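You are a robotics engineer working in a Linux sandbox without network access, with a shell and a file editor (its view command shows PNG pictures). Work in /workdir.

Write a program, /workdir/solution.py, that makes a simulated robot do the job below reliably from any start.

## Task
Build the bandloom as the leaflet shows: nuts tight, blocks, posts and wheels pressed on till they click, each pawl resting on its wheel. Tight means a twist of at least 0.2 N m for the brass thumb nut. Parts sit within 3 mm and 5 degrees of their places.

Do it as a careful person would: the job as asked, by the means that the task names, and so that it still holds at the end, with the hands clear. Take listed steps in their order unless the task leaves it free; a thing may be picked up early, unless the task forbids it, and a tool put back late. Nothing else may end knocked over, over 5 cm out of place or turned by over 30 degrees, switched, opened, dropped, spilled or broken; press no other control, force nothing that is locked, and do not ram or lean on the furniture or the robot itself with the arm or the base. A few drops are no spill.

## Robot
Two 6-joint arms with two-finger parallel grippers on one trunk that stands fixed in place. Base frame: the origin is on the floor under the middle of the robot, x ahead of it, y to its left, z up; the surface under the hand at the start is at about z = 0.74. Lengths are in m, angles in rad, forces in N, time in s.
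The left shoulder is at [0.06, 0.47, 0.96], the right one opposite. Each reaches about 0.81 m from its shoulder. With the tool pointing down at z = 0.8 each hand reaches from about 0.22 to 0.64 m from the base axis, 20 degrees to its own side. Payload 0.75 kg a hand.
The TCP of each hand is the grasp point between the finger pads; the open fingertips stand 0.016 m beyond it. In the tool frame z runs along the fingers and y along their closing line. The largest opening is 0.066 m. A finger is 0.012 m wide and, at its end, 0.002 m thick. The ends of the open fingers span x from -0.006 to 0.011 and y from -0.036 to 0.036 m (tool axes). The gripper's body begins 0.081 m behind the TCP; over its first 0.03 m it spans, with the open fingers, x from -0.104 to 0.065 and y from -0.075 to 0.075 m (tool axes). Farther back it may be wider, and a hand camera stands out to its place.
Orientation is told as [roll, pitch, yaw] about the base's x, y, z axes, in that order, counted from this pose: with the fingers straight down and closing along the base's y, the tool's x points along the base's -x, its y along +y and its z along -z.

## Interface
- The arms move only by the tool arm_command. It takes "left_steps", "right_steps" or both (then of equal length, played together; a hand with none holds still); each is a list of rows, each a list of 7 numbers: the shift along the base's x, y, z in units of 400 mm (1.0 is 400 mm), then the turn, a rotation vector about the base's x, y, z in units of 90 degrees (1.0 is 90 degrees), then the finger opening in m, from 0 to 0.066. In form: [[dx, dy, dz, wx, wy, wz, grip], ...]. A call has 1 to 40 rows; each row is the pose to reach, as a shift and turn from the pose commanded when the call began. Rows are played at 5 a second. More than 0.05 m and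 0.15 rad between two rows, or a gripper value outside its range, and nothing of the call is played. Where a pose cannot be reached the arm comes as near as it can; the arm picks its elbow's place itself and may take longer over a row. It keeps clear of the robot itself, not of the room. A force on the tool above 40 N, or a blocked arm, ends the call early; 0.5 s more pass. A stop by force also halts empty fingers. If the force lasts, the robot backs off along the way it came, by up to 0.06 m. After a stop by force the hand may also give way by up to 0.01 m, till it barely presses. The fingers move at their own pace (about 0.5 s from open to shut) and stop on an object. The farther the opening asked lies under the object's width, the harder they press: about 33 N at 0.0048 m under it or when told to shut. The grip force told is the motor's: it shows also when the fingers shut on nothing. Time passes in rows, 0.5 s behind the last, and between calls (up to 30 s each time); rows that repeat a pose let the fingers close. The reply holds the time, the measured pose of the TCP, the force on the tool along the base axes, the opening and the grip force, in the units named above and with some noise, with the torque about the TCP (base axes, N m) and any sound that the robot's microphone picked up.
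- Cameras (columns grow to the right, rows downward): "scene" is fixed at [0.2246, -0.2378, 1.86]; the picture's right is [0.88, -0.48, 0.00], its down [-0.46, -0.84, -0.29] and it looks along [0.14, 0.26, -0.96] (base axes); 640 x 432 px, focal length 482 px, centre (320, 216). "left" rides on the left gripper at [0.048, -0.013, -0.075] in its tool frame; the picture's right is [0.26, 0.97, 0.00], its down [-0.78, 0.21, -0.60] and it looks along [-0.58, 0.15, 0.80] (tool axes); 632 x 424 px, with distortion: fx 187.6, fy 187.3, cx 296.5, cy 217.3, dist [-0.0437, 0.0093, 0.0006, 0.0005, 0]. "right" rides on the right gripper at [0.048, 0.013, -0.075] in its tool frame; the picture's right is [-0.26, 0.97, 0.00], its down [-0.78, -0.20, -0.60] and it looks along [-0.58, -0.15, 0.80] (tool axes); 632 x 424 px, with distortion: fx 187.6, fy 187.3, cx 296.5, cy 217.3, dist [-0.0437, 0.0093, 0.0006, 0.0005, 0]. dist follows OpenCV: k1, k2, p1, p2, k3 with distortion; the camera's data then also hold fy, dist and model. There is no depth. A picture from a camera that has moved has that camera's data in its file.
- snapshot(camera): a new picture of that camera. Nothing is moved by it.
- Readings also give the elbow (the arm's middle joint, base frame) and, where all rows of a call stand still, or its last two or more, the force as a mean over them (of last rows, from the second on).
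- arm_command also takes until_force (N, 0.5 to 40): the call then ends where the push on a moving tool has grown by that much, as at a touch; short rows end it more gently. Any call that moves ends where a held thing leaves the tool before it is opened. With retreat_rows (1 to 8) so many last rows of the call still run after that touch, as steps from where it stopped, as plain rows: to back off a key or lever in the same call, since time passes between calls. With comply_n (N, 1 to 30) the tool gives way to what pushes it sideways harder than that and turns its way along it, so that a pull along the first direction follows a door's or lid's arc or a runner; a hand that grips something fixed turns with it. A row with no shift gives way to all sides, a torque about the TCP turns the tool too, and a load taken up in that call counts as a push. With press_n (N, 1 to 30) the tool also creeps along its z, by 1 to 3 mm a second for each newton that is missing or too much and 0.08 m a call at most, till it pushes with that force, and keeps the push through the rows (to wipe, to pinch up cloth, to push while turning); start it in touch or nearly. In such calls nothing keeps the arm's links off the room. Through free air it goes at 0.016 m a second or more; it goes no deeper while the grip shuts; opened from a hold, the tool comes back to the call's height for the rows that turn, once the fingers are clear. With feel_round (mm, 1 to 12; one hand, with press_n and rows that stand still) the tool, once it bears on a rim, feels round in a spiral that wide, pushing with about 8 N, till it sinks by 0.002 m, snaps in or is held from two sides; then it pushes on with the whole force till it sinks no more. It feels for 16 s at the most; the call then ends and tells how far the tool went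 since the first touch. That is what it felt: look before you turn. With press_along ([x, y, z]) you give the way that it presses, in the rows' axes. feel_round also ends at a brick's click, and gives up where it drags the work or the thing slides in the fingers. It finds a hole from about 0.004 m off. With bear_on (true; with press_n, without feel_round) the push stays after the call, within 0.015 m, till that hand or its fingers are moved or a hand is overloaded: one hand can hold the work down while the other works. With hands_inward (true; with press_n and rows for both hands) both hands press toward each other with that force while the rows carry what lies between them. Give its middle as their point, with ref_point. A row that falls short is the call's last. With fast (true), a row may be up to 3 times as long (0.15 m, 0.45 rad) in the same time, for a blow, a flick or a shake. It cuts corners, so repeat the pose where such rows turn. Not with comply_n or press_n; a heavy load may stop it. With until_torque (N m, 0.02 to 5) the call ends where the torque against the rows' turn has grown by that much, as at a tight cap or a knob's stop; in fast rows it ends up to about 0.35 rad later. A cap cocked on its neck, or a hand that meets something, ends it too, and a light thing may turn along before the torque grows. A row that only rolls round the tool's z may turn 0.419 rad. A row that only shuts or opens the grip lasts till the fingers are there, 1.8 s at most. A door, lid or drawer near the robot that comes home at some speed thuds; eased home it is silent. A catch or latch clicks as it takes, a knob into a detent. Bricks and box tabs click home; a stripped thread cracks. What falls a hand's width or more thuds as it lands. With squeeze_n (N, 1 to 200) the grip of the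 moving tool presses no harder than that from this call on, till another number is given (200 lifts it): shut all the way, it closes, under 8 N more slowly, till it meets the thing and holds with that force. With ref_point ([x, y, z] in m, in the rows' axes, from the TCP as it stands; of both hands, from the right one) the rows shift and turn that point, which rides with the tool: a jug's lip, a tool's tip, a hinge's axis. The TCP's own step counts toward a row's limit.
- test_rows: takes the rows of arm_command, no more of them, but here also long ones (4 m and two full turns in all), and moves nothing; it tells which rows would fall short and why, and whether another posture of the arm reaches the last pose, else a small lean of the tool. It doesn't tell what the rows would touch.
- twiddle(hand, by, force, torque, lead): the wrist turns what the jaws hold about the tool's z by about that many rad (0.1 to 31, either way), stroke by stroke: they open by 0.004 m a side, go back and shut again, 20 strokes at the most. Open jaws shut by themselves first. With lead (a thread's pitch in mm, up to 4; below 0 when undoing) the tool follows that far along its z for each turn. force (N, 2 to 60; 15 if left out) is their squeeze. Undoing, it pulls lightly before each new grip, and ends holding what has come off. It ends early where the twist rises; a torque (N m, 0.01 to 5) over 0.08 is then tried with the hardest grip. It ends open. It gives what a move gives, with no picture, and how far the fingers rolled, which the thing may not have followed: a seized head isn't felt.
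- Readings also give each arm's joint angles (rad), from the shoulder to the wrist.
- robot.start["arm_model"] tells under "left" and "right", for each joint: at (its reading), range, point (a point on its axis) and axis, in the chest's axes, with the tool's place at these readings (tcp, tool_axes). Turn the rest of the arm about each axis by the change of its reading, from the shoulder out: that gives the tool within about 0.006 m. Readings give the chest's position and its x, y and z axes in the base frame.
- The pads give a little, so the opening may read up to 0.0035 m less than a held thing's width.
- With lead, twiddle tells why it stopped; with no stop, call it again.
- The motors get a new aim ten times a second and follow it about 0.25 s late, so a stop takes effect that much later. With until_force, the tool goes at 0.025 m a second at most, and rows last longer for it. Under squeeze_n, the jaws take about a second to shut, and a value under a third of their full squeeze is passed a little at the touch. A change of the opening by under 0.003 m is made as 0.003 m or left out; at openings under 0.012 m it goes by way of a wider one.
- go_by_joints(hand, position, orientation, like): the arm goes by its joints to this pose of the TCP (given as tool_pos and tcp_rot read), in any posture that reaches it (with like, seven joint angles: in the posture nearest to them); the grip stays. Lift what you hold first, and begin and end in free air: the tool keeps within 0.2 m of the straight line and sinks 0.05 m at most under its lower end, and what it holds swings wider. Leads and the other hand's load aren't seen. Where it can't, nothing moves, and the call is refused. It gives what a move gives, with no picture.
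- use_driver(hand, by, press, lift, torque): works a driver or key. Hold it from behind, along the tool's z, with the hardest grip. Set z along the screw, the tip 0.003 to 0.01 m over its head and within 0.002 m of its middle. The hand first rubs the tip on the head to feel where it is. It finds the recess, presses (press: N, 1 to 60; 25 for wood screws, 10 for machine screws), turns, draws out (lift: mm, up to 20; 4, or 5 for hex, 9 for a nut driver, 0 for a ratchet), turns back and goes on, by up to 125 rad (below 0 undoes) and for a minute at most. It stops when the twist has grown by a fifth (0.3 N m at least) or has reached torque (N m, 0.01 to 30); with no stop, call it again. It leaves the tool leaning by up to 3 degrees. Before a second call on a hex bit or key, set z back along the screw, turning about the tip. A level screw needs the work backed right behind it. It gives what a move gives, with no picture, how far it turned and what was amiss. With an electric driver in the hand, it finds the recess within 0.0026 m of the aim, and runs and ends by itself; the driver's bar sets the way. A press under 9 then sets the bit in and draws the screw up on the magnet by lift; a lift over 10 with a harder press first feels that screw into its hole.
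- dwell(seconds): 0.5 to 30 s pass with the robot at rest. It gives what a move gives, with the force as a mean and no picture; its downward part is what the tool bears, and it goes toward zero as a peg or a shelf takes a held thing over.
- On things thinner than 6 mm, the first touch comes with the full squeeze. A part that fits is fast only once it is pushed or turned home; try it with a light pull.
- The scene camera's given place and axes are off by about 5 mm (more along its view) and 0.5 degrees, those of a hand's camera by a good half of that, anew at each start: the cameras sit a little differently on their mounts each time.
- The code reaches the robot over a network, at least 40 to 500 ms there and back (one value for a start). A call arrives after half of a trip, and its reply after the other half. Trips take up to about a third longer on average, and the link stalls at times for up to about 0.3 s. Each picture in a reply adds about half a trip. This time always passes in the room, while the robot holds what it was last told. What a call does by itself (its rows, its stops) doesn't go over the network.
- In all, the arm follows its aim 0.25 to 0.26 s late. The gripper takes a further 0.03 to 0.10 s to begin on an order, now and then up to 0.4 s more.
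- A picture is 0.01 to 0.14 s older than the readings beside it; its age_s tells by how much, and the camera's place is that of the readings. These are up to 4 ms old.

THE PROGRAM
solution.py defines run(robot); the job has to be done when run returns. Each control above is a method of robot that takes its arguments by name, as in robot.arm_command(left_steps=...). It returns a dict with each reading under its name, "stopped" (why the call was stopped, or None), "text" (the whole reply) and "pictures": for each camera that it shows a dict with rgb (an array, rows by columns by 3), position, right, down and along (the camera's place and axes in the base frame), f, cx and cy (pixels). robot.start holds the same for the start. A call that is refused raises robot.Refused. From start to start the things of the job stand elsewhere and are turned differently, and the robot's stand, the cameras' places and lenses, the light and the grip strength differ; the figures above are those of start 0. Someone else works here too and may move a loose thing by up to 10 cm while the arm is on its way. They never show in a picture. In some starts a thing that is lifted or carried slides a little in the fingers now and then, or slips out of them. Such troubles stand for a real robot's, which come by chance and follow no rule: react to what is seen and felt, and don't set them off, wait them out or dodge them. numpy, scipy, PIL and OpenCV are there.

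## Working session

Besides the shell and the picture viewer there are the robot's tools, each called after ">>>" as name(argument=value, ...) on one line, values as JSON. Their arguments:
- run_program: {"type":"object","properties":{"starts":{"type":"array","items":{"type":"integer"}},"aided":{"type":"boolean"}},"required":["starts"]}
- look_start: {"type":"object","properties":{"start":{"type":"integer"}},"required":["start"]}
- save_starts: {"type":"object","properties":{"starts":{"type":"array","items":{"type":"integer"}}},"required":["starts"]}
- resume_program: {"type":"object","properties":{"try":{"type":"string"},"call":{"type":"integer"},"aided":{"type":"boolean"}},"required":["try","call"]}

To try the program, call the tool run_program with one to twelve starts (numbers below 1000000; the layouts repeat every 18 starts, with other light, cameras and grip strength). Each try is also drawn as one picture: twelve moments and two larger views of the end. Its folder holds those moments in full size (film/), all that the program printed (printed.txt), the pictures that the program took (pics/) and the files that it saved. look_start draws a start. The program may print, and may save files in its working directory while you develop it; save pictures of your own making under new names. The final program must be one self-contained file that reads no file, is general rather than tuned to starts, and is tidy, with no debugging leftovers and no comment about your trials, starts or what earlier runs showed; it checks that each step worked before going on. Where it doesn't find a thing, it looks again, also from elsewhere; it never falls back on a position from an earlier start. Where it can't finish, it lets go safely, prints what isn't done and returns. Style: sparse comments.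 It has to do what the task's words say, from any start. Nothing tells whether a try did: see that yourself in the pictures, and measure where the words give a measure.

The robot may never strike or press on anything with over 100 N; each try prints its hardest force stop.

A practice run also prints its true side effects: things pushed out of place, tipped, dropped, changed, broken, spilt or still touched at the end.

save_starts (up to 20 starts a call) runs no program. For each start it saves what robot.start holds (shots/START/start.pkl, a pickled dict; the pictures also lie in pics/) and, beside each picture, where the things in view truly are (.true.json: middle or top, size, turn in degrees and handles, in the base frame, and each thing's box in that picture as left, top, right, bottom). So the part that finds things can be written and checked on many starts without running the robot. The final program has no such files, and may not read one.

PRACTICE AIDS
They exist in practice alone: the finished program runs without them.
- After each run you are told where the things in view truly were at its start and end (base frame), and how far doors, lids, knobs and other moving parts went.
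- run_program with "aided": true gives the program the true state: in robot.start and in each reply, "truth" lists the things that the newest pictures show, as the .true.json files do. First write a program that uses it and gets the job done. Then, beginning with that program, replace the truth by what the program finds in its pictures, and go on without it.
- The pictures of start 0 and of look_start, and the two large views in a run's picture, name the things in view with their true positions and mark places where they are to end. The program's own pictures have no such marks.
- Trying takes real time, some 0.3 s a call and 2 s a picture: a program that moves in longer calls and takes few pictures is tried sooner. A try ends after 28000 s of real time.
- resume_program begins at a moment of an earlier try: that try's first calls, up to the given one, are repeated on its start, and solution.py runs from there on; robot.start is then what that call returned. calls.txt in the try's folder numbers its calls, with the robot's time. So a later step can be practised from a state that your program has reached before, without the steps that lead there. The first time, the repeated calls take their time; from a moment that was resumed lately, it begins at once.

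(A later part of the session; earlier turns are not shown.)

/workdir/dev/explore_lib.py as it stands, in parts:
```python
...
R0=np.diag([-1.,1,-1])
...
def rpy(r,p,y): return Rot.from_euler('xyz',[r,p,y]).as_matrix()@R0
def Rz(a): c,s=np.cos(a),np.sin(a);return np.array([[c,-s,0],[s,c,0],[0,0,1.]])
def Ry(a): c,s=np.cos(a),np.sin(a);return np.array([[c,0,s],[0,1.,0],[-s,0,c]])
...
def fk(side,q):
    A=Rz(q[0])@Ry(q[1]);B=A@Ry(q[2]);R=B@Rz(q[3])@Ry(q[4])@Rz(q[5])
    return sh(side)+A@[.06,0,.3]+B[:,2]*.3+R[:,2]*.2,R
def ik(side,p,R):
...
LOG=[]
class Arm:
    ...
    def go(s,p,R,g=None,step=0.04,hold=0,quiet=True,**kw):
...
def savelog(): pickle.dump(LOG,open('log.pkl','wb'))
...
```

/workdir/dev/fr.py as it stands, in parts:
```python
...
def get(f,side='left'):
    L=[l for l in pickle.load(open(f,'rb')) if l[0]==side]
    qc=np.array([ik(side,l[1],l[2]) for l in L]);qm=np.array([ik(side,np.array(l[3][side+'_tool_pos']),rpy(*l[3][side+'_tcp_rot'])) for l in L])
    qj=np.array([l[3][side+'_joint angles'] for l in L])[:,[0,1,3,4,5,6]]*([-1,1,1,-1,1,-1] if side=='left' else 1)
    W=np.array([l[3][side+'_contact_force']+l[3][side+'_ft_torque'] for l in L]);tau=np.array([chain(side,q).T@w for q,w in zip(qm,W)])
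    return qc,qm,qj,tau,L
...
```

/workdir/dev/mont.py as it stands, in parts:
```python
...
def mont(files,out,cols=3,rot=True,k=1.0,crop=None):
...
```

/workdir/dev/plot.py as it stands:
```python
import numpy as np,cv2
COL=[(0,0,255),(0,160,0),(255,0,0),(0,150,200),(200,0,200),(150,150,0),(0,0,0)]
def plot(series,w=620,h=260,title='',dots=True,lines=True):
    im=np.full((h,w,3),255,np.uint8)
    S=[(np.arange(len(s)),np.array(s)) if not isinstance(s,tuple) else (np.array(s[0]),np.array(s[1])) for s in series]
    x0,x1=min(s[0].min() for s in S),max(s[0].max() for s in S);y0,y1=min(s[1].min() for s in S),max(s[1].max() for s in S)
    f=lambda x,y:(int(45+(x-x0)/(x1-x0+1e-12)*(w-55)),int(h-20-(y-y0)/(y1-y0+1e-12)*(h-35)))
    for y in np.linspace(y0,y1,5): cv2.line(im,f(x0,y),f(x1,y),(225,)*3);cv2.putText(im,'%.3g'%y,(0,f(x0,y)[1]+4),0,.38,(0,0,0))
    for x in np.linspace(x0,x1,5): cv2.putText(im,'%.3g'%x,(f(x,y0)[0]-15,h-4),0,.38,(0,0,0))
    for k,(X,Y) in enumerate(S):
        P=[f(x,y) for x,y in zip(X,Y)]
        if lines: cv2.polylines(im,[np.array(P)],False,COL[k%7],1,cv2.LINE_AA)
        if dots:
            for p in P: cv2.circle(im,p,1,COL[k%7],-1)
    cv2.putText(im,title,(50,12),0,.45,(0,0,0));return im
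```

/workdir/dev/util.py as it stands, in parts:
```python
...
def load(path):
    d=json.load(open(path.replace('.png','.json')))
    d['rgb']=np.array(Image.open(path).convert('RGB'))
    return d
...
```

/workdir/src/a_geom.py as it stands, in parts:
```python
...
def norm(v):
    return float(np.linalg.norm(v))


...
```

View /workdir/pics/m.png

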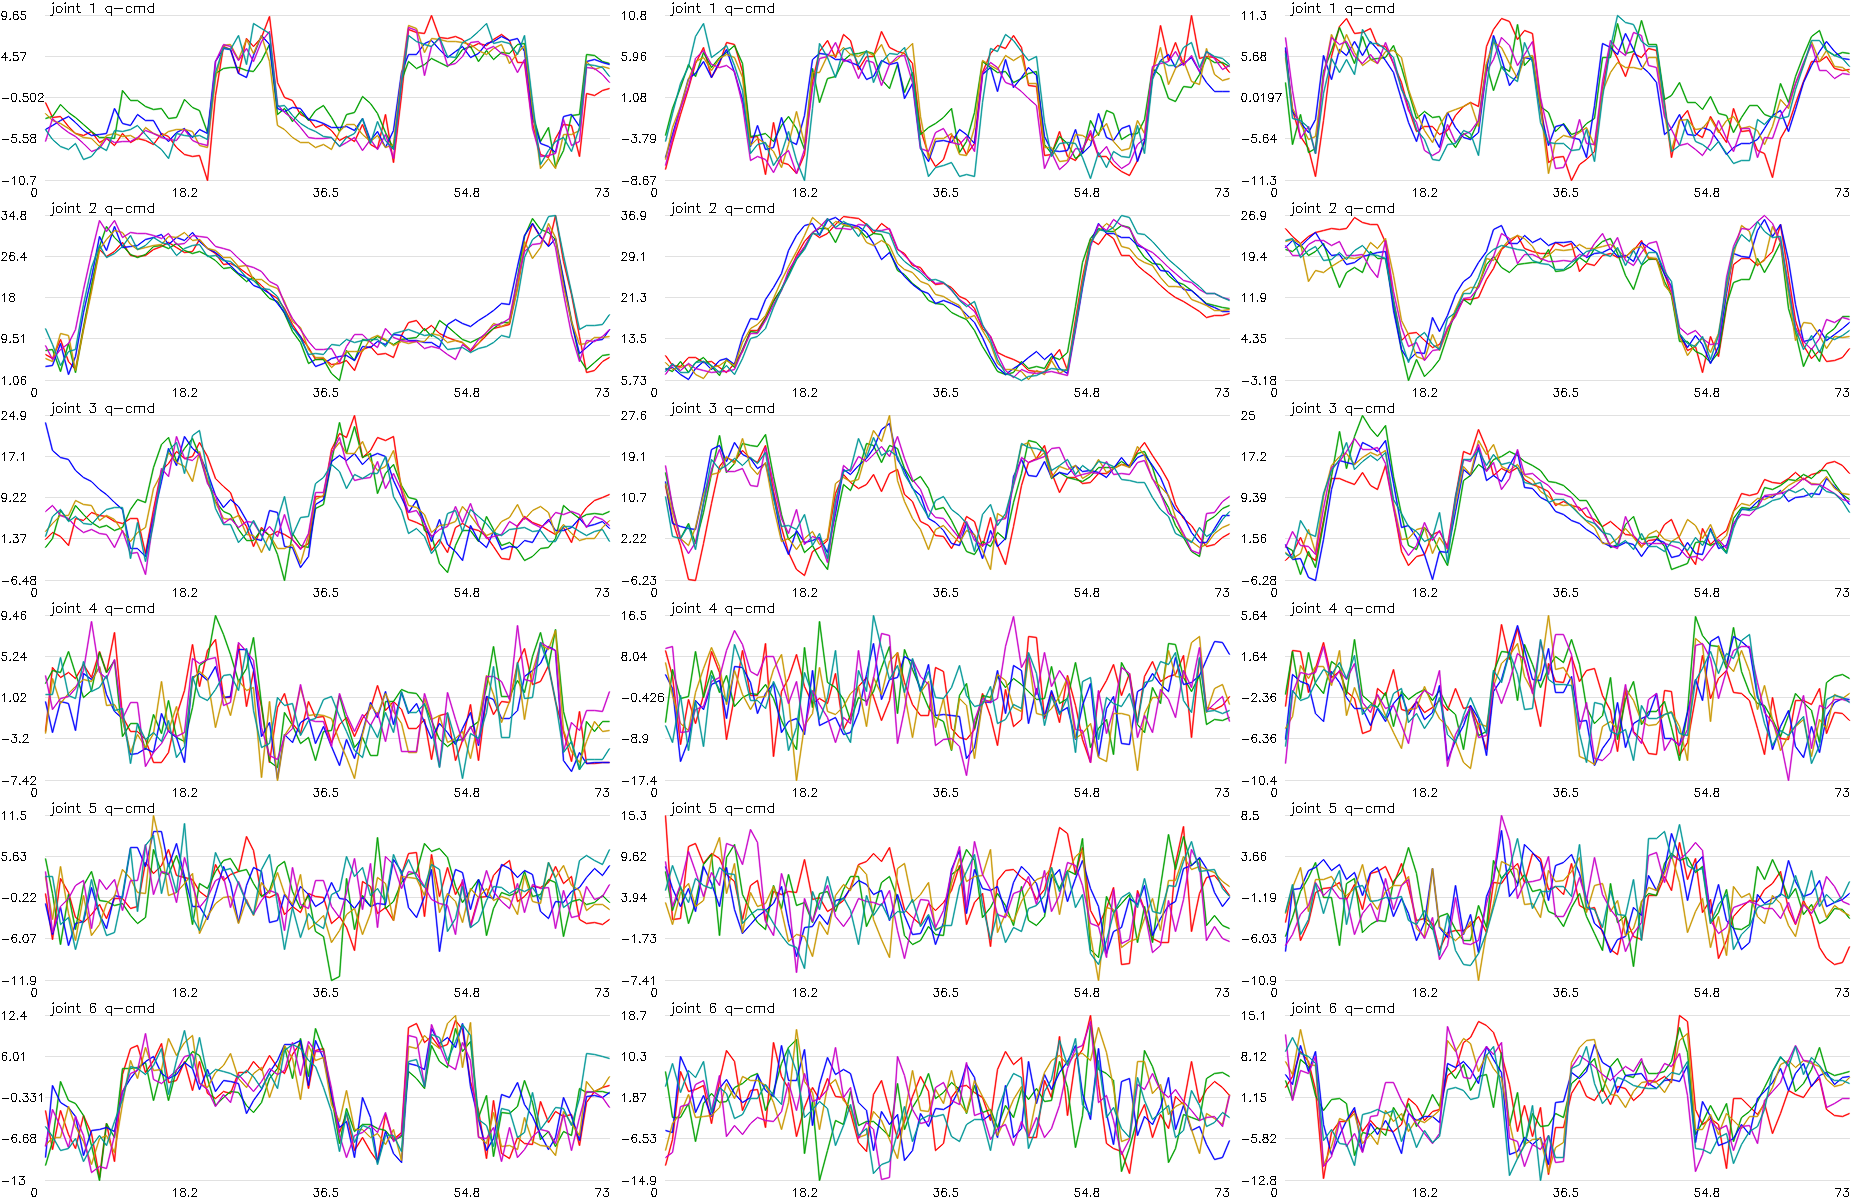

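```bash
cd /workdir && cat > dev/exp_common.py <<'E'
def jq(side,q): return list(np.insert(np.array(q)*([-1,1,1,-1,1,-1] if side=='left' else 1),2,0))
def rec(A,o,tag=''):
    A.last=o;d={k:v for k,v in o.items() if k!='pictures'};d['tag']=tag;LOG.append((A.side,A.p,A.R,d));return o
def gj(robot,A,p,R):
    q=ik(A.side,np.array(p),R)
    if q is None: print('no ik',p);return False
    try: o=robot.go_by_joints(hand=A.side,position=list(p),orientation=list(Rot.from_matrix(R@R0).as_euler('xyz')),like=jq(A.side,q))
    except robot.Refused as e: print('refused',e);return False
    A.p,A.R=np.array(p),R;rec(A,o,'gj')
    return True
def path(robot,A,poses,tag='',g=None,**kw):
    A.g=A.g if g is None else g
    rows=[list((p-A.p)/.4)+list(Rot.from_matrix(R@A.R.T).as_rotvec()/(np.pi/2))+[A.g] for p,R in poses]
    o=robot.arm_command(**{A.side+'_steps':rows},**kw);A.p,A.R=poses[-1]
    return rec(A,o,tag)
E
cat > dev/exp2.py <<'E'
def run(robot):
    rng=np.random.default_rng(1)
    L=Arm(robot,'left');Rr=Arm(robot,'right')
    gj(robot,Rr,[0.25,-0.47,1.05],rpy(0,0,0))
    p0,R=np.array([0.42,0.2,0.93]),rpy(0,0,-.6)
    gj(robot,L,p0,R);q0=ik('left',p0,R);u=np.array([0,0,1.])
    for k in range(20): path(robot,L,[(p0,R)],'zero1')
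    for k in range(12): path(robot,L,[(p0,R)]*6,'zero6')
    for k in range(20): path(robot,L,[(p0+u*1e-5*(k%2),R)],'tiny')
    for k in range(12): path(robot,L,[(p0+u*.03,R),(p0+u*.015,R),(p0,R)],'down')
    for k in range(12): path(robot,L,[(p0+u*.03,R),(p0+u*.015,R),(p0,R)]+[(p0,R)]*3,'downhold')
    for k in range(12): path(robot,L,[(p0+u*z,R) for z in (.03,.02,.015,.01,.007,.005,.003,.002,.001,0)],'downslow')
    amp=np.array([12,26,18,8,6,10])*1e-3
    for k in range(12):
        path(robot,L,[fk('left',q0+rng.normal(size=6)*.02)],'x')
        path(robot,L,[fk('left',q0+amp*a) for a in (1.5,1.5,-1.2,-1.2,.9,.9,-.7,-.7,.6,.6,-.5,-.5,0)],'dither')
    for k in range(12): gj(robot,L,p0+u*.03,R);LOG[-1][3]['tag']='x';gj(robot,L,p0,R)
    for k in range(12):
        path(robot,L,[(p0+u*.02,R)],'x');path(robot,L,[(p0,R)],'until',until_force=20)
    for k in range(8):
        path(robot,L,[(p0+u*.02,R)],'x');path(robot,L,[(p0,R)],'comply',comply_n=10)
    for k in range(10):
        rec(L,robot.snapshot(camera='left') if k<3 else robot.dwell(seconds=.5),'dwell')
    savelog()
    print('.'*3000)
E
cat dev/explore_lib.py dev/exp_common.py dev/exp2.py > solution.py
```

```text
(no output)
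```

>>> run_program(starts=[0])

```text
start 0: the program crashed; ended at 126 s after 92 calls; force stops 0; side effects: none; picture: runs/008_start0/film.png
truly, at the start (base frame, m): band loom base middle [0.53, 0.092, 0.779], turned -90.0 degrees; eared loom side middle [0.431, 0.501, 0.793], turned 174.0 degrees; plain loom side middle [0.495, 0.367, 0.786], turned 180.0 degrees; notched brace middle [0.559, -0.226, 0.76], turned 0.0 degrees; round warp beam middle [0.558, -0.109, 0.771], turned -90.0 degrees; notched brace middle [0.593, -0.264, 0.76], turned -4.0 degrees; round warp beam middle [0.558, -0.171, 0.771], turned -90.0 degrees; orange pawl middle [0.357, -0.269, 0.755], turned 180.0 degrees; orange pawl middle [0.394, -0.363, 0.752], turned -107.0 degrees; white rigid heddle middle [0.555, 0.289, 0.794], turned -90.0 degrees; yellow weft bobbin middle [0.444, -0.389, 0.755], turned 178.0 degrees; brass thumb nut middle [0.359, 0.233, 0.756], turned 171.0 degrees; brass thumb nut middle [0.311, 0.344, 0.749], turned 175.0 degrees; black ratchet wheel middle [0.313, 0.107, 0.762], turned 105.0 degrees; black ratchet wheel middle [0.334, -0.192, 0.763], turned -144.0 degrees; bearing block middle [0.38, -0.073, 0.756], turned 170.0 degrees
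truly, at the end (base frame, m): band loom base middle [0.53, 0.092, 0.779], turned -90.0 degrees; eared loom side middle [0.431, 0.501, 0.793], turned 174.0 degrees; plain loom side middle [0.495, 0.367, 0.786], turned 180.0 degrees; notched brace middle [0.559, -0.226, 0.76], turned 0.0 degrees; round warp beam middle [0.558, -0.109, 0.771], turned -90.0 degrees; notched brace middle [0.593, -0.264, 0.76], turned -4.0 degrees; round warp beam middle [0.558, -0.171, 0.771], turned -90.0 degrees; orange pawl middle [0.357, -0.269, 0.755], turned 180.0 degrees; orange pawl middle [0.394, -0.363, 0.752], turned -107.0 degrees; white rigid heddle middle [0.555, 0.289, 0.794], turned -90.0 degrees; yellow weft bobbin middle [0.444, -0.389, 0.755], turned 178.0 degrees; brass thumb nut middle [0.359, 0.233, 0.756], turned 171.0 degrees; brass thumb nut middle [0.311, 0.344, 0.749], turned 175.0 degrees; black ratchet wheel middle [0.313, 0.107, 0.762], turned 105.0 degrees; black ratchet wheel middle [0.334, -0.192, 0.763], turned -144.0 degrees; bearing block middle [0.38, -0.073, 0.756], turned 170.0 degrees
Traceback (most recent call last):
  File "solution.py", line 88, in run
    path(robot,L,[fk('left',q0+amp*a) for a in (1.5,1.5,-1.2,-1.2,.9,.9,-.7,-.7,.6,.6,-.5,-.5,0)],'dither')
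    ~~~~^^^^^^^^^^^^^^^^^^^^^^^^^^^^^^^^^^^^^^^^^^^^^^^^^^^^^^^^^^^^^^^^^^^^^^^^^^^^^^^^^^^^^^^^^^^^^^^^^^^
  File "solution.py", line 71, in path
    o=robot.arm_command(**{A.side+'_steps':rows},**kw);A.p,A.R=poses[-1]
Refused: row 3 steps farther than a row can; nothing moved
```

```bash
cd /workdir/dev && cat > t.py <<'E'
from fr import *
import glob
qc,qm,qj,tau,L=get(sorted(glob.glob('../runs/*_start0/log.pkl'))[-1])
tags=np.array([l[3]['tag'] for l in L]);P=np.array([np.r_[np.array(l[3]['left_tool_pos'])-l[1],Rot.from_matrix(rpy(*l[3]['left_tcp_rot'])@l[2].T).as_rotvec()] for l in L])*1e3
np.set_printoptions(precision=2)
for t in dict.fromkeys(tags):
    i=tags==t;print('%9s'%t,'q mean',((qm-qc)[i]*1e3).mean(0),'sd',((qm-qc)[i]*1e3).std(0),'| P mean',P[i].mean(0),'sd',P[i].std(0))
print(P[tags=='zero1']);print(P[tags=='tiny'][:10]);print(P[tags=='dwell'])
E
python3 t.py
```

```text
Traceback (most recent call last):
  File "/workdir/dev/t.py", line 4, in <module>
    tags=np.array([l[3]['tag'] for l in L]);P=np.array([np.r_[np.array(l[3]['left_tool_pos'])-l[1],Rot.from_matrix(rpy(*l[3]['left_tcp_rot'])@l[2].T).as_rotvec()] for l in L])*1e3
                   ~~~~^^^^^^^
KeyError: 'tag'
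```

```bash
cd /workdir && sed -i 's/(1.5,1.5,-1.2,-1.2,.9,.9,-.7,-.7,.6,.6,-.5,-.5,0)/(.4,1.1,1.1,0,-1,-1,0,.8,.8,-.7,-.7,.6,.6,-.5,-.5,0)/; s/rng.normal(size=6)\*.02/rng.normal(size=6)*.012/; s/print(.\..\*3000)/pass/' dev/exp2.py && cat dev/explore_lib.py dev/exp_common.py dev/exp2.py > solution.py
```

```text
(no output)
```

>>> run_program(starts=[0])

```text
start 0: the program ran to its end; ended at 250 s after 188 calls; force stops 0; side effects: none; picture: runs/009_start0/film.png
truly, at the start (base frame, m): band loom base middle [0.53, 0.092, 0.779], turned -90.0 degrees; eared loom side middle [0.431, 0.501, 0.793], turned 174.0 degrees; plain loom side middle [0.495, 0.367, 0.786], turned 180.0 degrees; notched brace middle [0.559, -0.226, 0.76], turned 0.0 degrees; round warp beam middle [0.558, -0.109, 0.771], turned -90.0 degrees; notched brace middle [0.593, -0.264, 0.76], turned -4.0 degrees; round warp beam middle [0.558, -0.171, 0.771], turned -90.0 degrees; orange pawl middle [0.357, -0.269, 0.755], turned 180.0 degrees; orange pawl middle [0.394, -0.363, 0.752], turned -107.0 degrees; white rigid heddle middle [0.555, 0.289, 0.794], turned -90.0 degrees; yellow weft bobbin middle [0.444, -0.389, 0.755], turned 178.0 degrees; brass thumb nut middle [0.359, 0.233, 0.756], turned 171.0 degrees; brass thumb nut middle [0.311, 0.344, 0.749], turned 175.0 degrees; black ratchet wheel middle [0.313, 0.107, 0.762], turned 105.0 degrees; black ratchet wheel middle [0.334, -0.192, 0.763], turned -144.0 degrees; bearing block middle [0.38, -0.073, 0.756], turned 170.0 degrees
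truly, at the end (base frame, m): band loom base middle [0.53, 0.092, 0.779], turned -90.0 degrees; eared loom side middle [0.431, 0.501, 0.793], turned 174.0 degrees; plain loom side middle [0.495, 0.367, 0.786], turned 180.0 degrees; notched brace middle [0.559, -0.226, 0.76], turned 0.0 degrees; round warp beam middle [0.558, -0.109, 0.771], turned -90.0 degrees; notched brace middle [0.593, -0.264, 0.76], turned -4.0 degrees; round warp beam middle [0.558, -0.171, 0.771], turned -90.0 degrees; orange pawl middle [0.357, -0.269, 0.755], turned 180.0 degrees; orange pawl middle [0.394, -0.363, 0.752], turned -107.0 degrees; white rigid heddle middle [0.555, 0.289, 0.794], turned -90.0 degrees; yellow weft bobbin middle [0.444, -0.389, 0.755], turned 178.0 degrees; brass thumb nut middle [0.359, 0.233, 0.756], turned 171.0 degrees; brass thumb nut middle [0.311, 0.344, 0.749], turned 175.0 degrees; black ratchet wheel middle [0.313, 0.107, 0.762], turned 105.0 degrees; black ratchet wheel middle [0.334, -0.192, 0.763], turned -144.0 degrees; bearing block middle [0.38, -0.073, 0.756], turned 170.0 degrees
```

```bash
cd /workdir/dev && python3 t.py
```

```text
Traceback (most recent call last):
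  File "/workdir/dev/t.py", line 3, in <module>
    qc,qm,qj,tau,L=get(sorted(glob.glob('../runs/*_start0/log.pkl'))[-1])
                   ~~~^^^^^^^^^^^^^^^^^^^^^^^^^^^^^^^^^^^^^^^^^^^^^^^^^^^
  File "/workdir/dev/fr.py", line 10, in get
    qc=np.array([ik(side,l[1],l[2]) for l in L]);qm=np.array([ik(side,np.array(l[3][side+'_tool_pos']),rpy(*l[3][side+'_tcp_rot'])) for l in L])
                                                                               ~~~~^^^^^^^^^^^^^^^^^^
KeyError: 'left_tool_pos'
```

```bash
cd /workdir/dev && sed -i "s/if l\[0\]==side\]/if l[0]==side and side+'_tool_pos' in l[3]]/" fr.py && python3 t.py; python3 -c "
import pickle;L=pickle.load(open('../runs/009_start0/log.pkl','rb'));print(L[-9][3]);print(L[-12][3]['text'][:200]); print([l[3]['clock'] for l in L[-40:-11]])"; cat ../runs/009_start0/pics/*left.json | tail -1; ls ../runs/009_start0/pics
```

```text
       gj q mean [ 0.4   6.6  -1.3  -0.63  5.14  0.66] sd [0.97 0.91 1.69 0.56 1.63 1.96] | P mean [-0.65  0.56 -2.59  5.78  8.72 -0.08] sd [0.3  0.37 0.22 0.63 0.87 1.  ]
    zero1 q mean [-1.07  8.12  3.8  -2.74  1.26 -2.46] sd [0.35 1.22 1.44 0.12 0.89 0.72] | P mean [-1.9   0.17 -4.73  5.85 12.11  2.21] sd [0.25 0.35 0.87 1.34 1.98 0.87]
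    zero6 q mean [ 0.44 10.64  7.56 -3.01  0.69 -1.66] sd [0.49 0.55 1.22 0.04 1.01 0.5 ] | P mean [-2.38  1.32 -6.92  9.05 16.82  3.02] sd [0.07 0.29 0.44 0.56 0.83 0.  ]
     tiny q mean [ 1.01 11.9   8.87 -3.09  0.12 -1.07] sd [0.12 0.08 0.54 0.   0.6  0.12] | P mean [-2.49  1.69 -7.85 10.18 18.48  3.02] sd [0.02 0.07 0.18 0.   0.   0.  ]
     down q mean [ 1.27  7.09  0.85 -3.01  2.61  0.49] sd [0.29 2.46 4.39 0.5  3.28 0.5 ] | P mean [-0.8   0.59 -3.43  4.02 10.17  1.68] sd [0.65 0.56 1.15 1.   1.14 0.47]
 downhold q mean [ 0.99  7.69  1.28 -1.98  1.88  0.33] sd [0.59 2.74 7.12 1.47 4.38 0.97] | P mean [-0.76  0.65 -3.82  4.99  9.81  1.26] sd [0.99 0.75 1.5  2.09 1.91 0.43]
 downslow q mean [ 0.28  7.98 -1.03 -0.45  2.87 -0.58] sd [0.16 1.56 1.92 0.06 1.24 0.16] | P mean [-0.4   0.35 -3.29  5.55  8.12  1.  ] sd [0.36 0.27 0.52 0.68 1.   0.  ]
        x q mean [ 0.49 28.09 14.41 -0.46 -0.88  0.2 ] sd [2.7  7.63 7.9  1.71 2.37 2.52] | P mean [ -3.4    2.72 -16.7   24.62  33.55   0.41] sd [1.56 1.73 3.87 6.13 7.92 3.9 ]
   dither q mean [-1.03 19.7   8.45 -1.2  -1.09 -1.66] sd [2.04 3.66 6.09 1.45 3.35 2.14] | P mean [ -2.78   1.22 -11.23  15.35  22.31   1.  ] sd [1.49 1.38 1.44 3.   3.13 1.22]
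    until q mean [ 0.62  8.02  0.71 -0.61  4.59 -0.28] sd [0.27 1.97 4.02 0.1  2.69 1.04] | P mean [-1.01  0.96 -3.8   7.52 11.01  1.08] sd [0.71 0.47 0.86 1.2  1.76 0.86]
   comply q mean [  1.34  18.7  -13.56  -0.57   7.34   0.25] sd [0.3  4.79 6.75 0.07 2.19 0.51] | P mean [ 1.78 -0.71 -4.56  7.05 10.32  1.25] sd [1.3  0.84 0.93 0.74 1.09 0.43]
    dwell q mean [  1.13  24.8  -14.4   -0.66   4.16   0.33] sd [0.09 0.62 0.88 0.06 0.75 0.09] | P mean [ 2.24 -1.2  -7.09  8.22 12.03  1.  ] sd [0.19 0.15 0.4  0.79 1.16 0.  ]
[[-1.4  -0.6  -3.3   2.86  7.73  2.01]
 [-1.4  -0.4  -3.5   3.99  9.39  2.01]
 [-1.5  -0.3  -3.7   3.99  9.39  2.01]
 [-1.6  -0.2  -3.9   3.99  9.39  2.01]
 [-1.7  -0.1  -3.7   5.12 11.04  1.01]
 [-1.8   0.   -3.8   5.12 11.04  1.01]
 [-1.8   0.   -4.    5.12 11.04  1.01]
 [-1.9   0.1  -4.1   5.12 11.04  1.01]
 [-1.9   0.2  -4.7   6.25 12.69  1.01]
 [-2.    0.2  -4.8   6.25 12.69  1.01]
 [-2.    0.3  -5.    6.24 12.69  3.01]
 [-2.1   0.4  -5.1   6.24 12.69  3.01]
 [-2.1   0.4  -5.2   6.24 12.69  3.01]
 [-2.    0.3  -5.4   6.24 12.69  3.01]
 [-2.1   0.3  -5.5   7.36 14.35  3.02]
 [-2.1   0.4  -5.6   7.36 14.35  3.02]
 [-2.1   0.4  -5.8   7.36 14.35  3.02]
 [-2.1   0.5  -5.9   7.36 14.35  3.02]
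 [-2.2   0.7  -5.8   7.36 14.35  3.02]
 [-2.2   0.8  -5.8   7.36 14.35  3.02]]
[[-2.4   1.7  -7.5  10.18 18.48  3.02]
 [-2.5   1.6  -7.61 10.18 18.48  3.02]
 [-2.5   1.6  -7.6  10.18 18.48  3.02]
 [-2.5   1.6  -7.61 10.18 18.48  3.02]
 [-2.5   1.6  -7.7  10.18 18.48  3.02]
 [-2.5   1.6  -7.71 10.18 18.48  3.02]
 [-2.5   1.7  -7.8  10.18 18.48  3.02]
 [-2.5   1.7  -7.81 10.18 18.48  3.02]
 [-2.5   1.7  -7.8  10.18 18.48  3.02]
 [-2.5   1.7  -7.81 10.18 18.48  3.02]]
[[ 2.6  -1.4  -6.4   6.77  9.91  1.  ]
 [ 2.4  -1.4  -6.7   7.9  11.56  1.  ]
 [ 2.3  -1.3  -6.9   7.9  11.56  1.  ]
 [ 2.2  -1.1  -7.2   7.9  11.56  1.  ]
 [ 2.1  -1.1  -7.4   9.03 13.21  1.  ]
 [ 2.   -1.   -7.6   9.03 13.21  1.  ]
 [ 2.1  -1.1  -7.4   9.03 13.21  1.  ]]
{'stopped': None, 'text': 'taken', 'taken': '', 'tag': 'dwell'}
clock: 241.4
left_tool_pos: [0.4196, 0.2012, 0.93]
left_tcp_rot: [0.002, 0.043, -0.599]
left_contact_force: [-0.5, 0.8, -2.7]
left_ft_torque: [0.0, -0.03, -0.03]
left_finger_gap: 0.0661
left_grasp_for
[214.5, 215.9, 216.7, 218.1, 218.9, 220.3, 221.1, 222.6, 223.4, 224.8, 225.6, 227.0, 227.8, 229.2, 230.0, 230.8, 231.7, 232.5, 233.3, 234.1, 234.9, 235.7, 236.5, 237.3, 238.1, 238.9, 239.8, 240.6, 241.4]
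{"position": [0.2798, 0.1218, 1.1208], "right": [-0.2536, 0.967, 0.0216], "down": [0.7851, 0.1927, 0.5887], "along": [0.5651, 0.1663, -0.8081], "f": 187.6, "cx": 296.5, "cy": 217.3, "fy": 187.3, "dist": [-0.0437, 0.0093, 0.0006, 0.0005, 0], "model": "radial", "age_s": 0.038}{"position": [0.3763, 0.2153, 0.9995], "right": [0.3331, 0.9428, 0.004], "down": [0.7621, -0.2719, 0.5876], "along": [0.5552, -0.1927, -0.8091], "f": 187.6, "cx": 296.5, "cy": 217.3, "fy": 187.3, "dist": [-0.0437, 0.0093, 0.0006, 0.0005, 0], "model": "radial", "age_s": 0.028}{"position": [0.3763, 0.2153, 0.9995], "right": [0.3331, 0.9428, 0.004], "down": [0.7621, -0.2718, 0.5877], "along": [0.5552, -0.1927, -0.8091], "f": 187.6, "cx": 296.5, "cy": 217.3, "fy": 187.3, "dist": [-0.0437, 0.0093, 0.0006, 0.0005, 0], "model": "radial", "age_s": 0.021}{"position": [0.3763, 0.2153, 0.9994], "right": [0.3331, 0.9428, 0.004], "down": [0.7621, -0.2719, 0.5876], "along": [0.5552, -0.1926, -0.8091], "f": 187.6, "cx": 296.5, "cy": 217.3, "fy": 187.3, "dist": [-0.0437, 0.0093, 0.0006, 0.0005, 0], "model": "radial", "age_s": 0.048}000_left.json
000_left.png
000_right.json
000_right.png
000_scene.json
000_scene.png
211_left.json
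211_left.png
212_left.json
212_left.png
213_left.json
213_left.png
```

```bash
cd /workdir/dev && cat >> t.py <<'E'
print()
for t in ('down','downhold','downslow','dither','until','gj'):
    print(t);print(np.c_[(qm-qc)[tags==t]*1e3,P[tags==t]].round(1))
E
python3 t.py | sed -n '/^down$/,$p'
```

```text
down
[[ 0.9  5.4  5.2 -2.6  1.3  0.7 -1.6  1.1 -3.9  5.1 11.   1. ]
 [ 1.2  5.6 -2.8 -2.5  7.1  0.9 -0.6  0.5 -1.7  4.   9.4  1. ]
 [ 1.1  5.6  1.8 -2.5  1.6  0.8 -0.8  0.6 -3.   3.4  8.6  1. ]
 [ 1.5  6.1  4.1 -2.7  3.7  1.3 -1.6  1.4 -3.9  6.2 12.7  1. ]
 [ 1.   5.7 -4.8 -2.6  9.  -0.3 -0.5  0.3 -1.2  4.   9.4  2. ]
 [ 1.3 11.1 -3.4 -3.6  2.2  0.4  0.1 -0.2 -4.   3.2 10.   2. ]
 [ 0.9 10.6 -4.4 -2.6  3.7 -0.4  0.1 -0.2 -3.5  4.   9.4  2. ]
 [ 1.3 11.4 -4.4 -3.6  2.8  0.3  0.2 -0.3 -3.9  3.2 10.   2. ]
 [ 1.7  8.6  6.8 -3.7 -3.5  0.9 -1.2  1.  -5.8  4.3 11.6  2. ]
 [ 1.1  5.1  5.3 -2.6  1.5 -0.1 -1.6  1.2 -3.8  5.1 11.   2. ]
 [ 1.5  4.9  6.  -3.6 -2.   0.6 -1.2  0.9 -3.9  2.6  9.1  2. ]
 [ 1.8  5.   0.9 -3.6  4.   0.8 -0.9  0.8 -2.5  3.2 10.   2. ]]
downhold
[[  1.8   5.2   1.2  -3.6   3.4   0.8  -0.9   0.8  -2.7   3.2  10.    2. ]
 [  1.8   5.2   6.6  -3.6  -1.9   0.8  -1.3   1.1  -4.2   3.2  10.    2. ]
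 [  1.4   5.5  15.9  -2.9  -4.5   1.2  -3.1   2.4  -7.    7.9  15.2   1. ]
 [  1.7   5.    4.8  -3.6   0.1   1.8  -1.2   1.   -3.6   3.2   9.9   1. ]
 [  1.5   3.4   7.2  -3.5  -2.8   1.6  -1.3   1.   -3.6   2.    8.3   1. ]
 [  1.2   6.8  -3.   -3.5   4.1   1.2  -0.2   0.   -2.2   2.    8.3   1. ]
 [  0.3  10.2 -11.2  -0.5  10.9  -0.6   0.6  -0.4  -1.4   5.6   8.3   1. ]
 [  0.3   9.8   5.6  -0.6  -3.4  -0.5  -1.    0.8  -6.    6.8   9.9   1. ]
 [  0.6  10.3  -4.   -0.5   3.7  -0.2   0.2   0.1  -3.5   5.6   8.3   1. ]
 [  0.4  12.7  -7.4  -0.5   4.7  -0.4   0.7  -0.4  -3.6   5.6   8.3   1. ]
 [  0.6   9.4   2.8  -0.7   1.8  -1.2  -1.1   1.   -5.    7.9  11.6   2. ]
 [  0.3   8.7  -3.2  -0.6   6.5  -0.6  -0.5   0.4  -3.    6.8   9.9   1. ]]
downslow
[[ 0.3  7.6 -0.  -0.5  3.4 -0.5 -0.7  0.6 -3.4  6.2  9.1  1. ]
 [ 0.3  7.2 -1.9 -0.4  3.7 -0.6 -0.3  0.3 -2.7  5.1  7.4  1. ]
 [ 0.4  7.   0.5 -0.5  3.5 -0.5 -0.8  0.7 -3.3  6.2  9.1  1. ]
 [ 0.2  7.5  1.1 -0.4  0.3 -0.7 -0.5  0.4 -3.7  5.1  7.4  1. ]
 [ 0.6  7.3 -2.  -0.4  3.7 -0.3 -0.2  0.4 -2.7  5.1  7.4  1. ]
 [ 0.2  4.9  1.8 -0.4  2.3 -0.7 -0.9  0.7 -2.7  5.1  7.4  1. ]
 [ 0.2  9.6 -2.1 -0.4  1.5 -0.7  0.   0.  -3.7  5.1  7.4  1. ]
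 [ 0.4 10.5 -5.3 -0.4  3.8 -0.5  0.4 -0.2 -3.2  5.1  7.4  1. ]
 [ 0.5 10.2  0.1 -0.6  1.7 -0.4 -0.5  0.5 -4.6  6.8  9.9  1. ]
 [ 0.   8.7 -2.8 -0.4  3.1 -0.8 -0.1  0.  -3.1  5.1  7.4  1. ]
 [ 0.1  8.9 -2.1 -0.6  5.2 -0.7 -0.6  0.4 -3.4  6.8  9.9  1. ]
 [ 0.1  6.5  0.2 -0.4  2.2 -0.8 -0.6  0.4 -3.   5.1  7.4  1. ]]
dither
[[ -2.6  18.9   7.9  -3.3  -2.9  -2.6  -3.   -0.  -10.7  11.9  20.9   1. ]
 [ -3.8  17.6  10.2  -1.4   0.1  -4.4  -4.1   0.6 -10.8  15.8  23.1   1. ]
 [  2.6  22.1   7.    0.9  -3.   -0.7  -1.    2.4 -11.9  16.3  20.4   3. ]
 [  1.   16.9  19.   -1.4  -2.9   2.4  -4.4   3.5 -12.9  18.6  27.2  -1. ]
 [ -3.5  20.8  -4.5  -2.9   0.5  -2.6  -0.9  -2.   -8.1   7.9  15.2   0. ]
 [ -3.7  12.9  16.1   0.5   2.1  -4.9  -5.4   2.1 -10.3  19.1  24.5   1. ]
 [ -1.2  24.9   2.2   0.9  -1.   -1.5  -1.3   0.5 -11.8  16.3  20.3  -0. ]
 [  0.2  18.5  11.6  -3.4  -4.3  -1.8  -2.9   1.5 -11.6  13.   22.6   3. ]
 [  0.1  27.2   3.   -0.1  -6.2  -1.9  -0.5   0.4 -13.1  14.4  19.3   2. ]
 [ -2.3  19.3  11.5  -1.5  -0.8  -3.8  -3.9   1.3 -11.9  16.9  24.8   2. ]
 [  0.3  20.7  11.4  -1.4  -2.1   0.7  -3.    2.1 -12.5  16.9  24.8  -0. ]
 [  0.7  16.6   5.9  -1.3   7.4   1.1  -3.    2.3  -9.1  16.9  24.8  -0. ]]
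until
[[ 0.8 10.7 -4.9 -0.5  5.2  1.   0.2  0.2 -3.4  6.2  9.1 -0. ]
 [ 1.2 10.   0.  -0.5  2.   2.4 -0.3  0.8 -4.5  6.8  9.9 -1. ]
 [ 0.6  9.5 -0.5 -0.6  3.1 -0.2 -0.5  0.6 -4.1  6.8  9.9  1. ]
 [ 0.3  9.5 -0.2 -0.6  2.7 -1.5 -0.6  0.5 -4.2  6.8  9.9  2. ]
 [ 0.5  8.8  0.5 -0.7  5.7 -0.3 -1.2  1.  -4.1  8.5 12.4  1. ]
 [ 0.6  8.5 -7.8 -0.5 11.3 -0.2 -0.1  0.3 -1.6  6.8  9.9  1. ]
 [ 0.7  8.9  0.8 -0.8  7.3 -1.1 -1.5  1.3 -4.2  9.6 14.   2. ]
 [ 0.9  8.6  0.8 -0.7  6.5  0.1 -1.3  1.3 -4.1  9.  13.2  1. ]
 [ 0.4  6.4  7.2 -0.7  2.4 -0.4 -2.2  1.7 -4.9  9.  13.2  1. ]
 [ 0.5  5.7  4.  -0.7  4.3 -1.3 -1.7  1.4 -3.7  7.9 11.6  2. ]
 [ 0.2  4.2  2.4 -0.5  3.3 -0.7 -1.2  0.9 -2.6  5.6  8.3  1. ]
 [ 0.7  5.4  6.3 -0.6  1.3 -1.2 -1.7  1.5 -4.2  7.3 10.7  2. ]]
gj
[[-2.8  5.7  1.3 -0.4  1.1 -5.6 -1.4 -0.6 -2.9  4.5  6.6  3. ]
 [ 1.5  6.6 -1.9 -2.6  6.3  3.3 -0.6  0.7 -2.4  4.6 10.2 -1. ]
 [ 0.3  6.2 -0.3 -0.4  4.1  1.5 -0.7  0.6 -2.7  5.7  8.3 -1. ]
 [ 0.4  8.1 -3.  -0.5  5.8  0.5 -0.4  0.4 -2.8  6.2  9.1 -0. ]
 [ 0.8  6.5 -0.8 -0.4  4.3  0.9 -0.5  0.7 -2.7  5.6  8.3  0. ]
 [ 0.6  5.1  1.4 -0.4  3.5  0.7 -0.9  0.9 -2.7  5.6  8.3  0. ]
 [ 0.8  7.  -0.5 -0.5  5.5  0.9 -0.8  0.9 -3.   6.8  9.9  0. ]
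 [ 0.2  6.8 -2.3 -0.4  5.5  1.4 -0.5  0.4 -2.4  5.7  8.3 -1. ]
 [ 0.8  8.2 -4.1 -0.5  6.9  2.  -0.2  0.5 -2.5  6.2  9.1 -1. ]
 [ 0.7  7.7 -4.  -0.5  7.3  0.8 -0.3  0.5 -2.3  6.2  9.1 -0. ]
 [ 0.3  5.8 -1.  -0.5  6.2  0.4 -0.9  0.7 -2.3  6.2  9.1 -0. ]
 [ 0.8  6.4 -1.7 -0.5  6.3  1.  -0.6  0.8 -2.4  6.2  9.1 -0. ]
 [ 0.7  5.7  0.1 -0.4  4.2  0.8 -0.7  0.8 -2.6  5.6  8.3  0. ]]
```

```bash
cd /workdir && cat > dev/exp3.py <<'E'
def run(robot):
    L=Arm(robot,'left');Rr=Arm(robot,'right')
    gj(robot,Rr,[0.25,-0.47,1.05],rpy(0,0,0))
    p0,R=np.array([0.42,0.2,0.93]),rpy(0,0,-.6);u=np.array([0,0,1.])
    for name,d in (('z',-u),('t',np.array([.6,.8,0]))):
      for st in (.1,.3,1,3):
        gj(robot,L,p0-d*.05,R);path(robot,L,[(p0-d*z,R) for z in (.04,.035,.03,.026,.023,.021,.02)],'x')
        for k in range(16): path(robot,L,[(L.p+d*st*1e-3,R)],'%s%g'%(name,st))
    for n in (3,10,30):
        for k in range(8):
            gj(robot,L,p0+u*.04,R);gj(robot,L,p0+u*.01,R)
            path(robot,L,[(p0+u*z,R) for z in np.linspace(.01,0,n+1)[1:]],'n%d'%n)
    for st in (.001,.003,.01):
        gj(robot,L,p0,R)
        for k in range(14): path(robot,L,[(p0,Rz(st)@L.R)],'r%g'%st)
    savelog()
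E
cat dev/explore_lib.py dev/exp_common.py dev/exp3.py > solution.py
```

```text
(no output)
```

>>> run_program(starts=[0])

```text
start 0: the program ran to its end; ended at 294 s after 262 calls; force stops 0; side effects: none; picture: runs/010_start0/film.png
truly, at the start (base frame, m): band loom base middle [0.53, 0.092, 0.779], turned -90.0 degrees; eared loom side middle [0.431, 0.501, 0.793], turned 174.0 degrees; plain loom side middle [0.495, 0.367, 0.786], turned 180.0 degrees; notched brace middle [0.559, -0.226, 0.76], turned 0.0 degrees; round warp beam middle [0.558, -0.109, 0.771], turned -90.0 degrees; notched brace middle [0.593, -0.264, 0.76], turned -4.0 degrees; round warp beam middle [0.558, -0.171, 0.771], turned -90.0 degrees; orange pawl middle [0.357, -0.269, 0.755], turned 180.0 degrees; orange pawl middle [0.394, -0.363, 0.752], turned -107.0 degrees; white rigid heddle middle [0.555, 0.289, 0.794], turned -90.0 degrees; yellow weft bobbin middle [0.444, -0.389, 0.755], turned 178.0 degrees; brass thumb nut middle [0.359, 0.233, 0.756], turned 171.0 degrees; brass thumb nut middle [0.311, 0.344, 0.749], turned 175.0 degrees; black ratchet wheel middle [0.313, 0.107, 0.762], turned 105.0 degrees; black ratchet wheel middle [0.334, -0.192, 0.763], turned -144.0 degrees; bearing block middle [0.38, -0.073, 0.756], turned 170.0 degrees
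truly, at the end (base frame, m): band loom base middle [0.53, 0.092, 0.779], turned -90.0 degrees; eared loom side middle [0.431, 0.501, 0.793], turned 174.0 degrees; plain loom side middle [0.495, 0.367, 0.786], turned 180.0 degrees; notched brace middle [0.559, -0.226, 0.76], turned 0.0 degrees; round warp beam middle [0.558, -0.109, 0.771], turned -90.0 degrees; notched brace middle [0.593, -0.264, 0.76], turned -4.0 degrees; round warp beam middle [0.558, -0.171, 0.771], turned -90.0 degrees; orange pawl middle [0.357, -0.269, 0.755], turned 180.0 degrees; orange pawl middle [0.394, -0.363, 0.752], turned -107.0 degrees; white rigid heddle middle [0.555, 0.289, 0.794], turned -90.0 degrees; yellow weft bobbin middle [0.444, -0.389, 0.755], turned 178.0 degrees; brass thumb nut middle [0.359, 0.233, 0.756], turned 171.0 degrees; brass thumb nut middle [0.311, 0.344, 0.749], turned 175.0 degrees; black ratchet wheel middle [0.313, 0.107, 0.762], turned 105.0 degrees; black ratchet wheel middle [0.334, -0.192, 0.763], turned -144.0 degrees; bearing block middle [0.38, -0.073, 0.756], turned 170.0 degrees
```

```bash
cd /workdir/dev && cat > t.py <<'E'
from fr import *
import glob
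qc,qm,qj,tau,L=get(sorted(glob.glob('../runs/*_start0/log.pkl'))[-1])
tags=np.array([l[3]['tag'] for l in L]);P=np.array([np.r_[np.array(l[3]['left_tool_pos'])-l[1],Rot.from_matrix(rpy(*l[3]['left_tcp_rot'])@l[2].T).as_rotvec()] for l in L])*1e3
P[:,:3]=P[:,:3]@Rz(-.644);P[:,3:]=P[:,3:]@Rz(-.644)
ims=[]
for t in dict.fromkeys(tags):
    if t in('x','gj'): continue
    i=tags==t;ims.append(plot(list((P[i]-P[i].mean(0)).T[:3]),w=310,h=170,title=t+' pos r,t,z'));ims.append(plot(list(((qm-qc)[i]*1e3).T),w=310,h=170,title=t+' q'))
mont(ims,'../pics/m.png',6)
E
python3 t.py
```

```text
(no output)
```

View /workdir/pics/m.png

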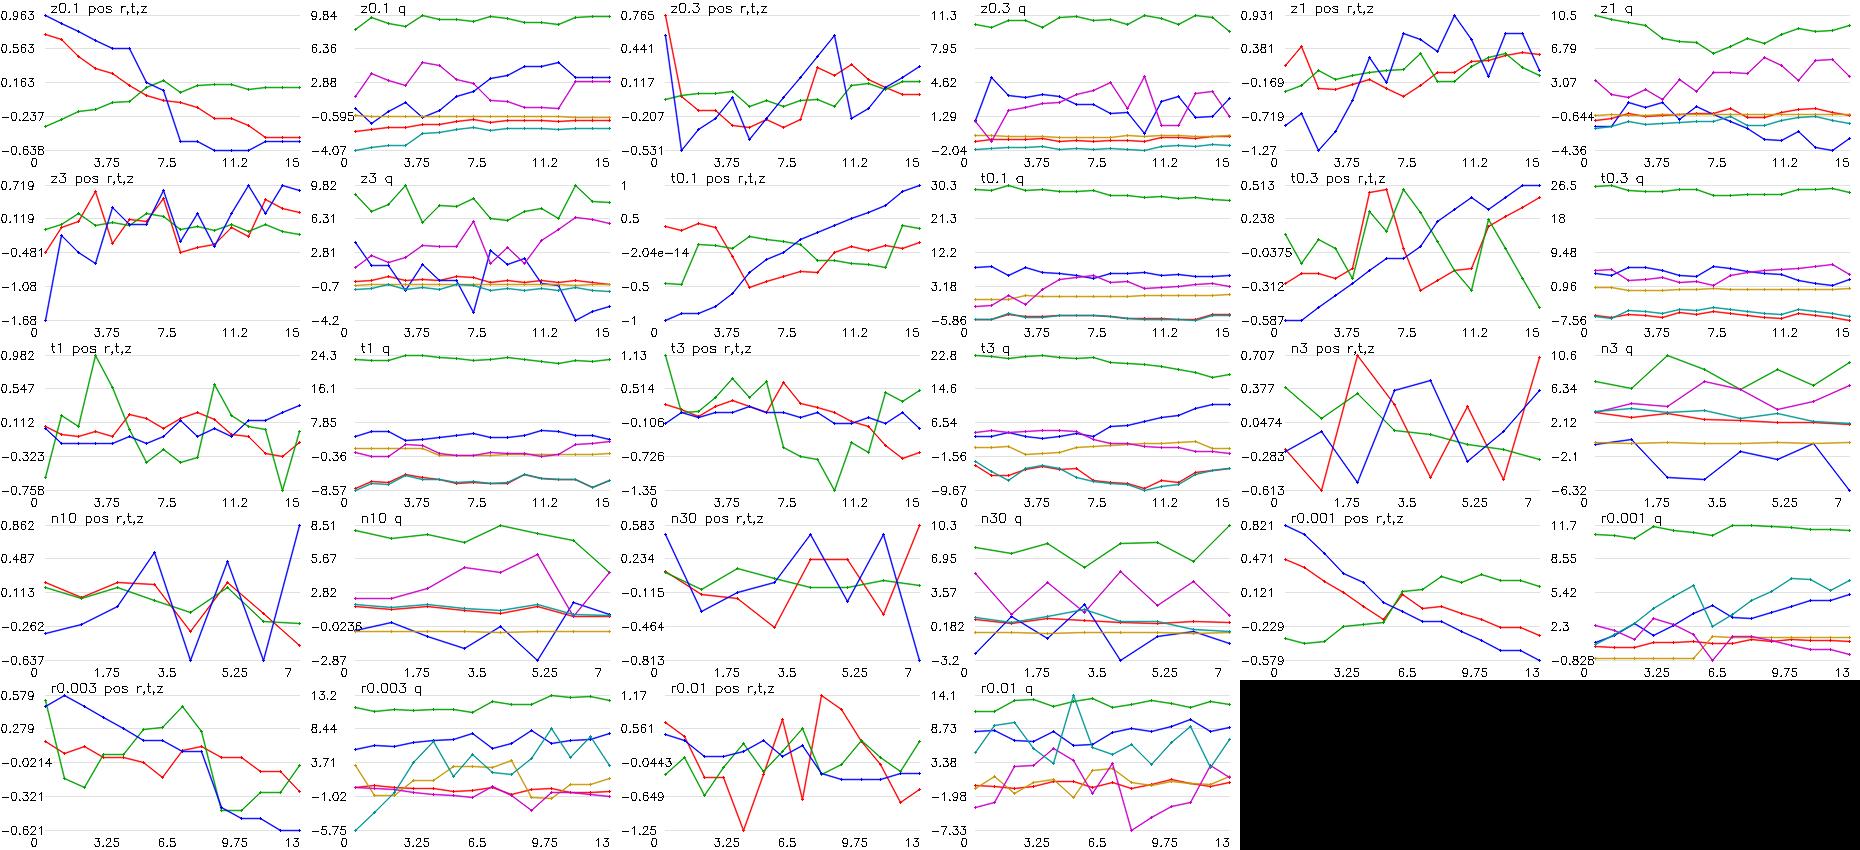

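```bash
cd /workdir && cat > dev/exp4.py <<'E'
def look(eye,target,up=(0,0,1)):
    d=np.array(target)-eye;d/=np.linalg.norm(d);x=np.array(up,float);x=x-d*(x@d);x/=np.linalg.norm(x)
    R=np.c_[x,np.cross(d,x),d]@Ry(0.2)
    return np.array(eye)-R@[.048,.013,-.075],R
def run(robot):
    L=Arm(robot,'left');Rr=Arm(robot,'right')
    gj(robot,Rr,[0.25,-0.47,1.05],rpy(0,0,0))
    for g in (.066,.045,.028,.012,0):
        gj(robot,L,[0.25,0.72,0.93],rpy(0,.0,0)) if g==.066 else None
        gj(robot,L,[0.5,0.72,0.93],rpy(0,-.3,0)) if g==.066 else None
        path(robot,L,[(L.p,L.R)]*3,'gap',g=g);robot.snapshot(camera='left')
    path(robot,L,[(L.p,L.R)]*3,'gap',g=.066)
    c=np.array([0.42,0.1,0.98])
    gj(robot,L,c,rpy(0,0,0))
    for eye,t,yaws,g in (([.36,-.15,1.05],c+[0,0,.08],(-2.9,-2.3,-1.8,-1.0,-.25,.55,1.35,2.1),.066),([.39,-.04,.97],c+[0,0,.02],(2.1,1.35,.55,-.25,-1.0,-1.8,-2.6,-3.4),.03)):
        p,R=look(np.array(eye),t,(0,0,-1))
        print(ik('right',p,R))
        gj(robot,Rr,[0.3,-0.3,1.0],R)
        gj(robot,Rr,p,R)
        for a in yaws:
            L.go(c,rpy(0,0,a),g=g,hold=2);rec(L,L.last,'hand');robot.snapshot(camera='right')
    gj(robot,Rr,[0.3,-0.3,1.0],R)
    L.go(c,rpy(0,0,-.8),g=.066)
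    for R in (Rz(-1.3)@rpy(0,-1.4,0),Rz(-1.3)@rpy(0,-1.0,0)):
        gj(robot,L,[.4,.0,1.0],R);p,R=look(np.array([.42,-.2,1.0]),[.4,.05,1.02],(0,0,-1));gj(robot,Rr,p,R);rec(L,Rr.last,'hand');robot.snapshot(camera='right');robot.snapshot(camera='scene')
    savelog()
E
cat dev/explore_lib.py dev/exp_common.py dev/exp4.py > solution.py
```

```text
(no output)
```

>>> run_program(starts=[0])

```text
start 0: the program ran to its end; ended at 78 s after 61 calls; force stops 0; side effects: none; picture: runs/011_start0/film.png
truly, at the start (base frame, m): band loom base middle [0.53, 0.092, 0.779], turned -90.0 degrees; eared loom side middle [0.431, 0.501, 0.793], turned 174.0 degrees; plain loom side middle [0.495, 0.367, 0.786], turned 180.0 degrees; notched brace middle [0.559, -0.226, 0.76], turned 0.0 degrees; round warp beam middle [0.558, -0.109, 0.771], turned -90.0 degrees; notched brace middle [0.593, -0.264, 0.76], turned -4.0 degrees; round warp beam middle [0.558, -0.171, 0.771], turned -90.0 degrees; orange pawl middle [0.357, -0.269, 0.755], turned 180.0 degrees; orange pawl middle [0.394, -0.363, 0.752], turned -107.0 degrees; white rigid heddle middle [0.555, 0.289, 0.794], turned -90.0 degrees; yellow weft bobbin middle [0.444, -0.389, 0.755], turned 178.0 degrees; brass thumb nut middle [0.359, 0.233, 0.756], turned 171.0 degrees; brass thumb nut middle [0.311, 0.344, 0.749], turned 175.0 degrees; black ratchet wheel middle [0.313, 0.107, 0.762], turned 105.0 degrees; black ratchet wheel middle [0.334, -0.192, 0.763], turned -144.0 degrees; bearing block middle [0.38, -0.073, 0.756], turned 170.0 degrees
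truly, at the end (base frame, m): band loom base middle [0.53, 0.092, 0.779], turned -90.0 degrees; eared loom side middle [0.431, 0.501, 0.793], turned 174.0 degrees; plain loom side middle [0.495, 0.367, 0.786], turned 180.0 degrees; notched brace middle [0.559, -0.226, 0.76], turned 0.0 degrees; round warp beam middle [0.558, -0.109, 0.771], turned -90.0 degrees; notched brace middle [0.593, -0.264, 0.76], turned -4.0 degrees; round warp beam middle [0.558, -0.171, 0.771], turned -90.0 degrees; orange pawl middle [0.357, -0.269, 0.755], turned 180.0 degrees; orange pawl middle [0.394, -0.363, 0.752], turned -107.0 degrees; white rigid heddle middle [0.555, 0.289, 0.794], turned -90.0 degrees; brass thumb nut middle [0.359, 0.233, 0.756], turned 171.0 degrees; brass thumb nut middle [0.311, 0.344, 0.749], turned 175.0 degrees; black ratchet wheel middle [0.313, 0.107, 0.762], turned 105.0 degrees; black ratchet wheel middle [0.334, -0.192, 0.763], turned -144.0 degrees; bearing block middle [0.38, -0.073, 0.756], turned 170.0 degrees; bearing block middle [0.328, -0.011, 0.756], turned -7.0 degrees
[ 0.6213  0.0815  1.9623  1.8667  0.742  -2.1011]
[ 0.7666  0.5023  1.699  -0.8469 -0.8421  0.65  ]
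refused it found no way there; nothing moved
```

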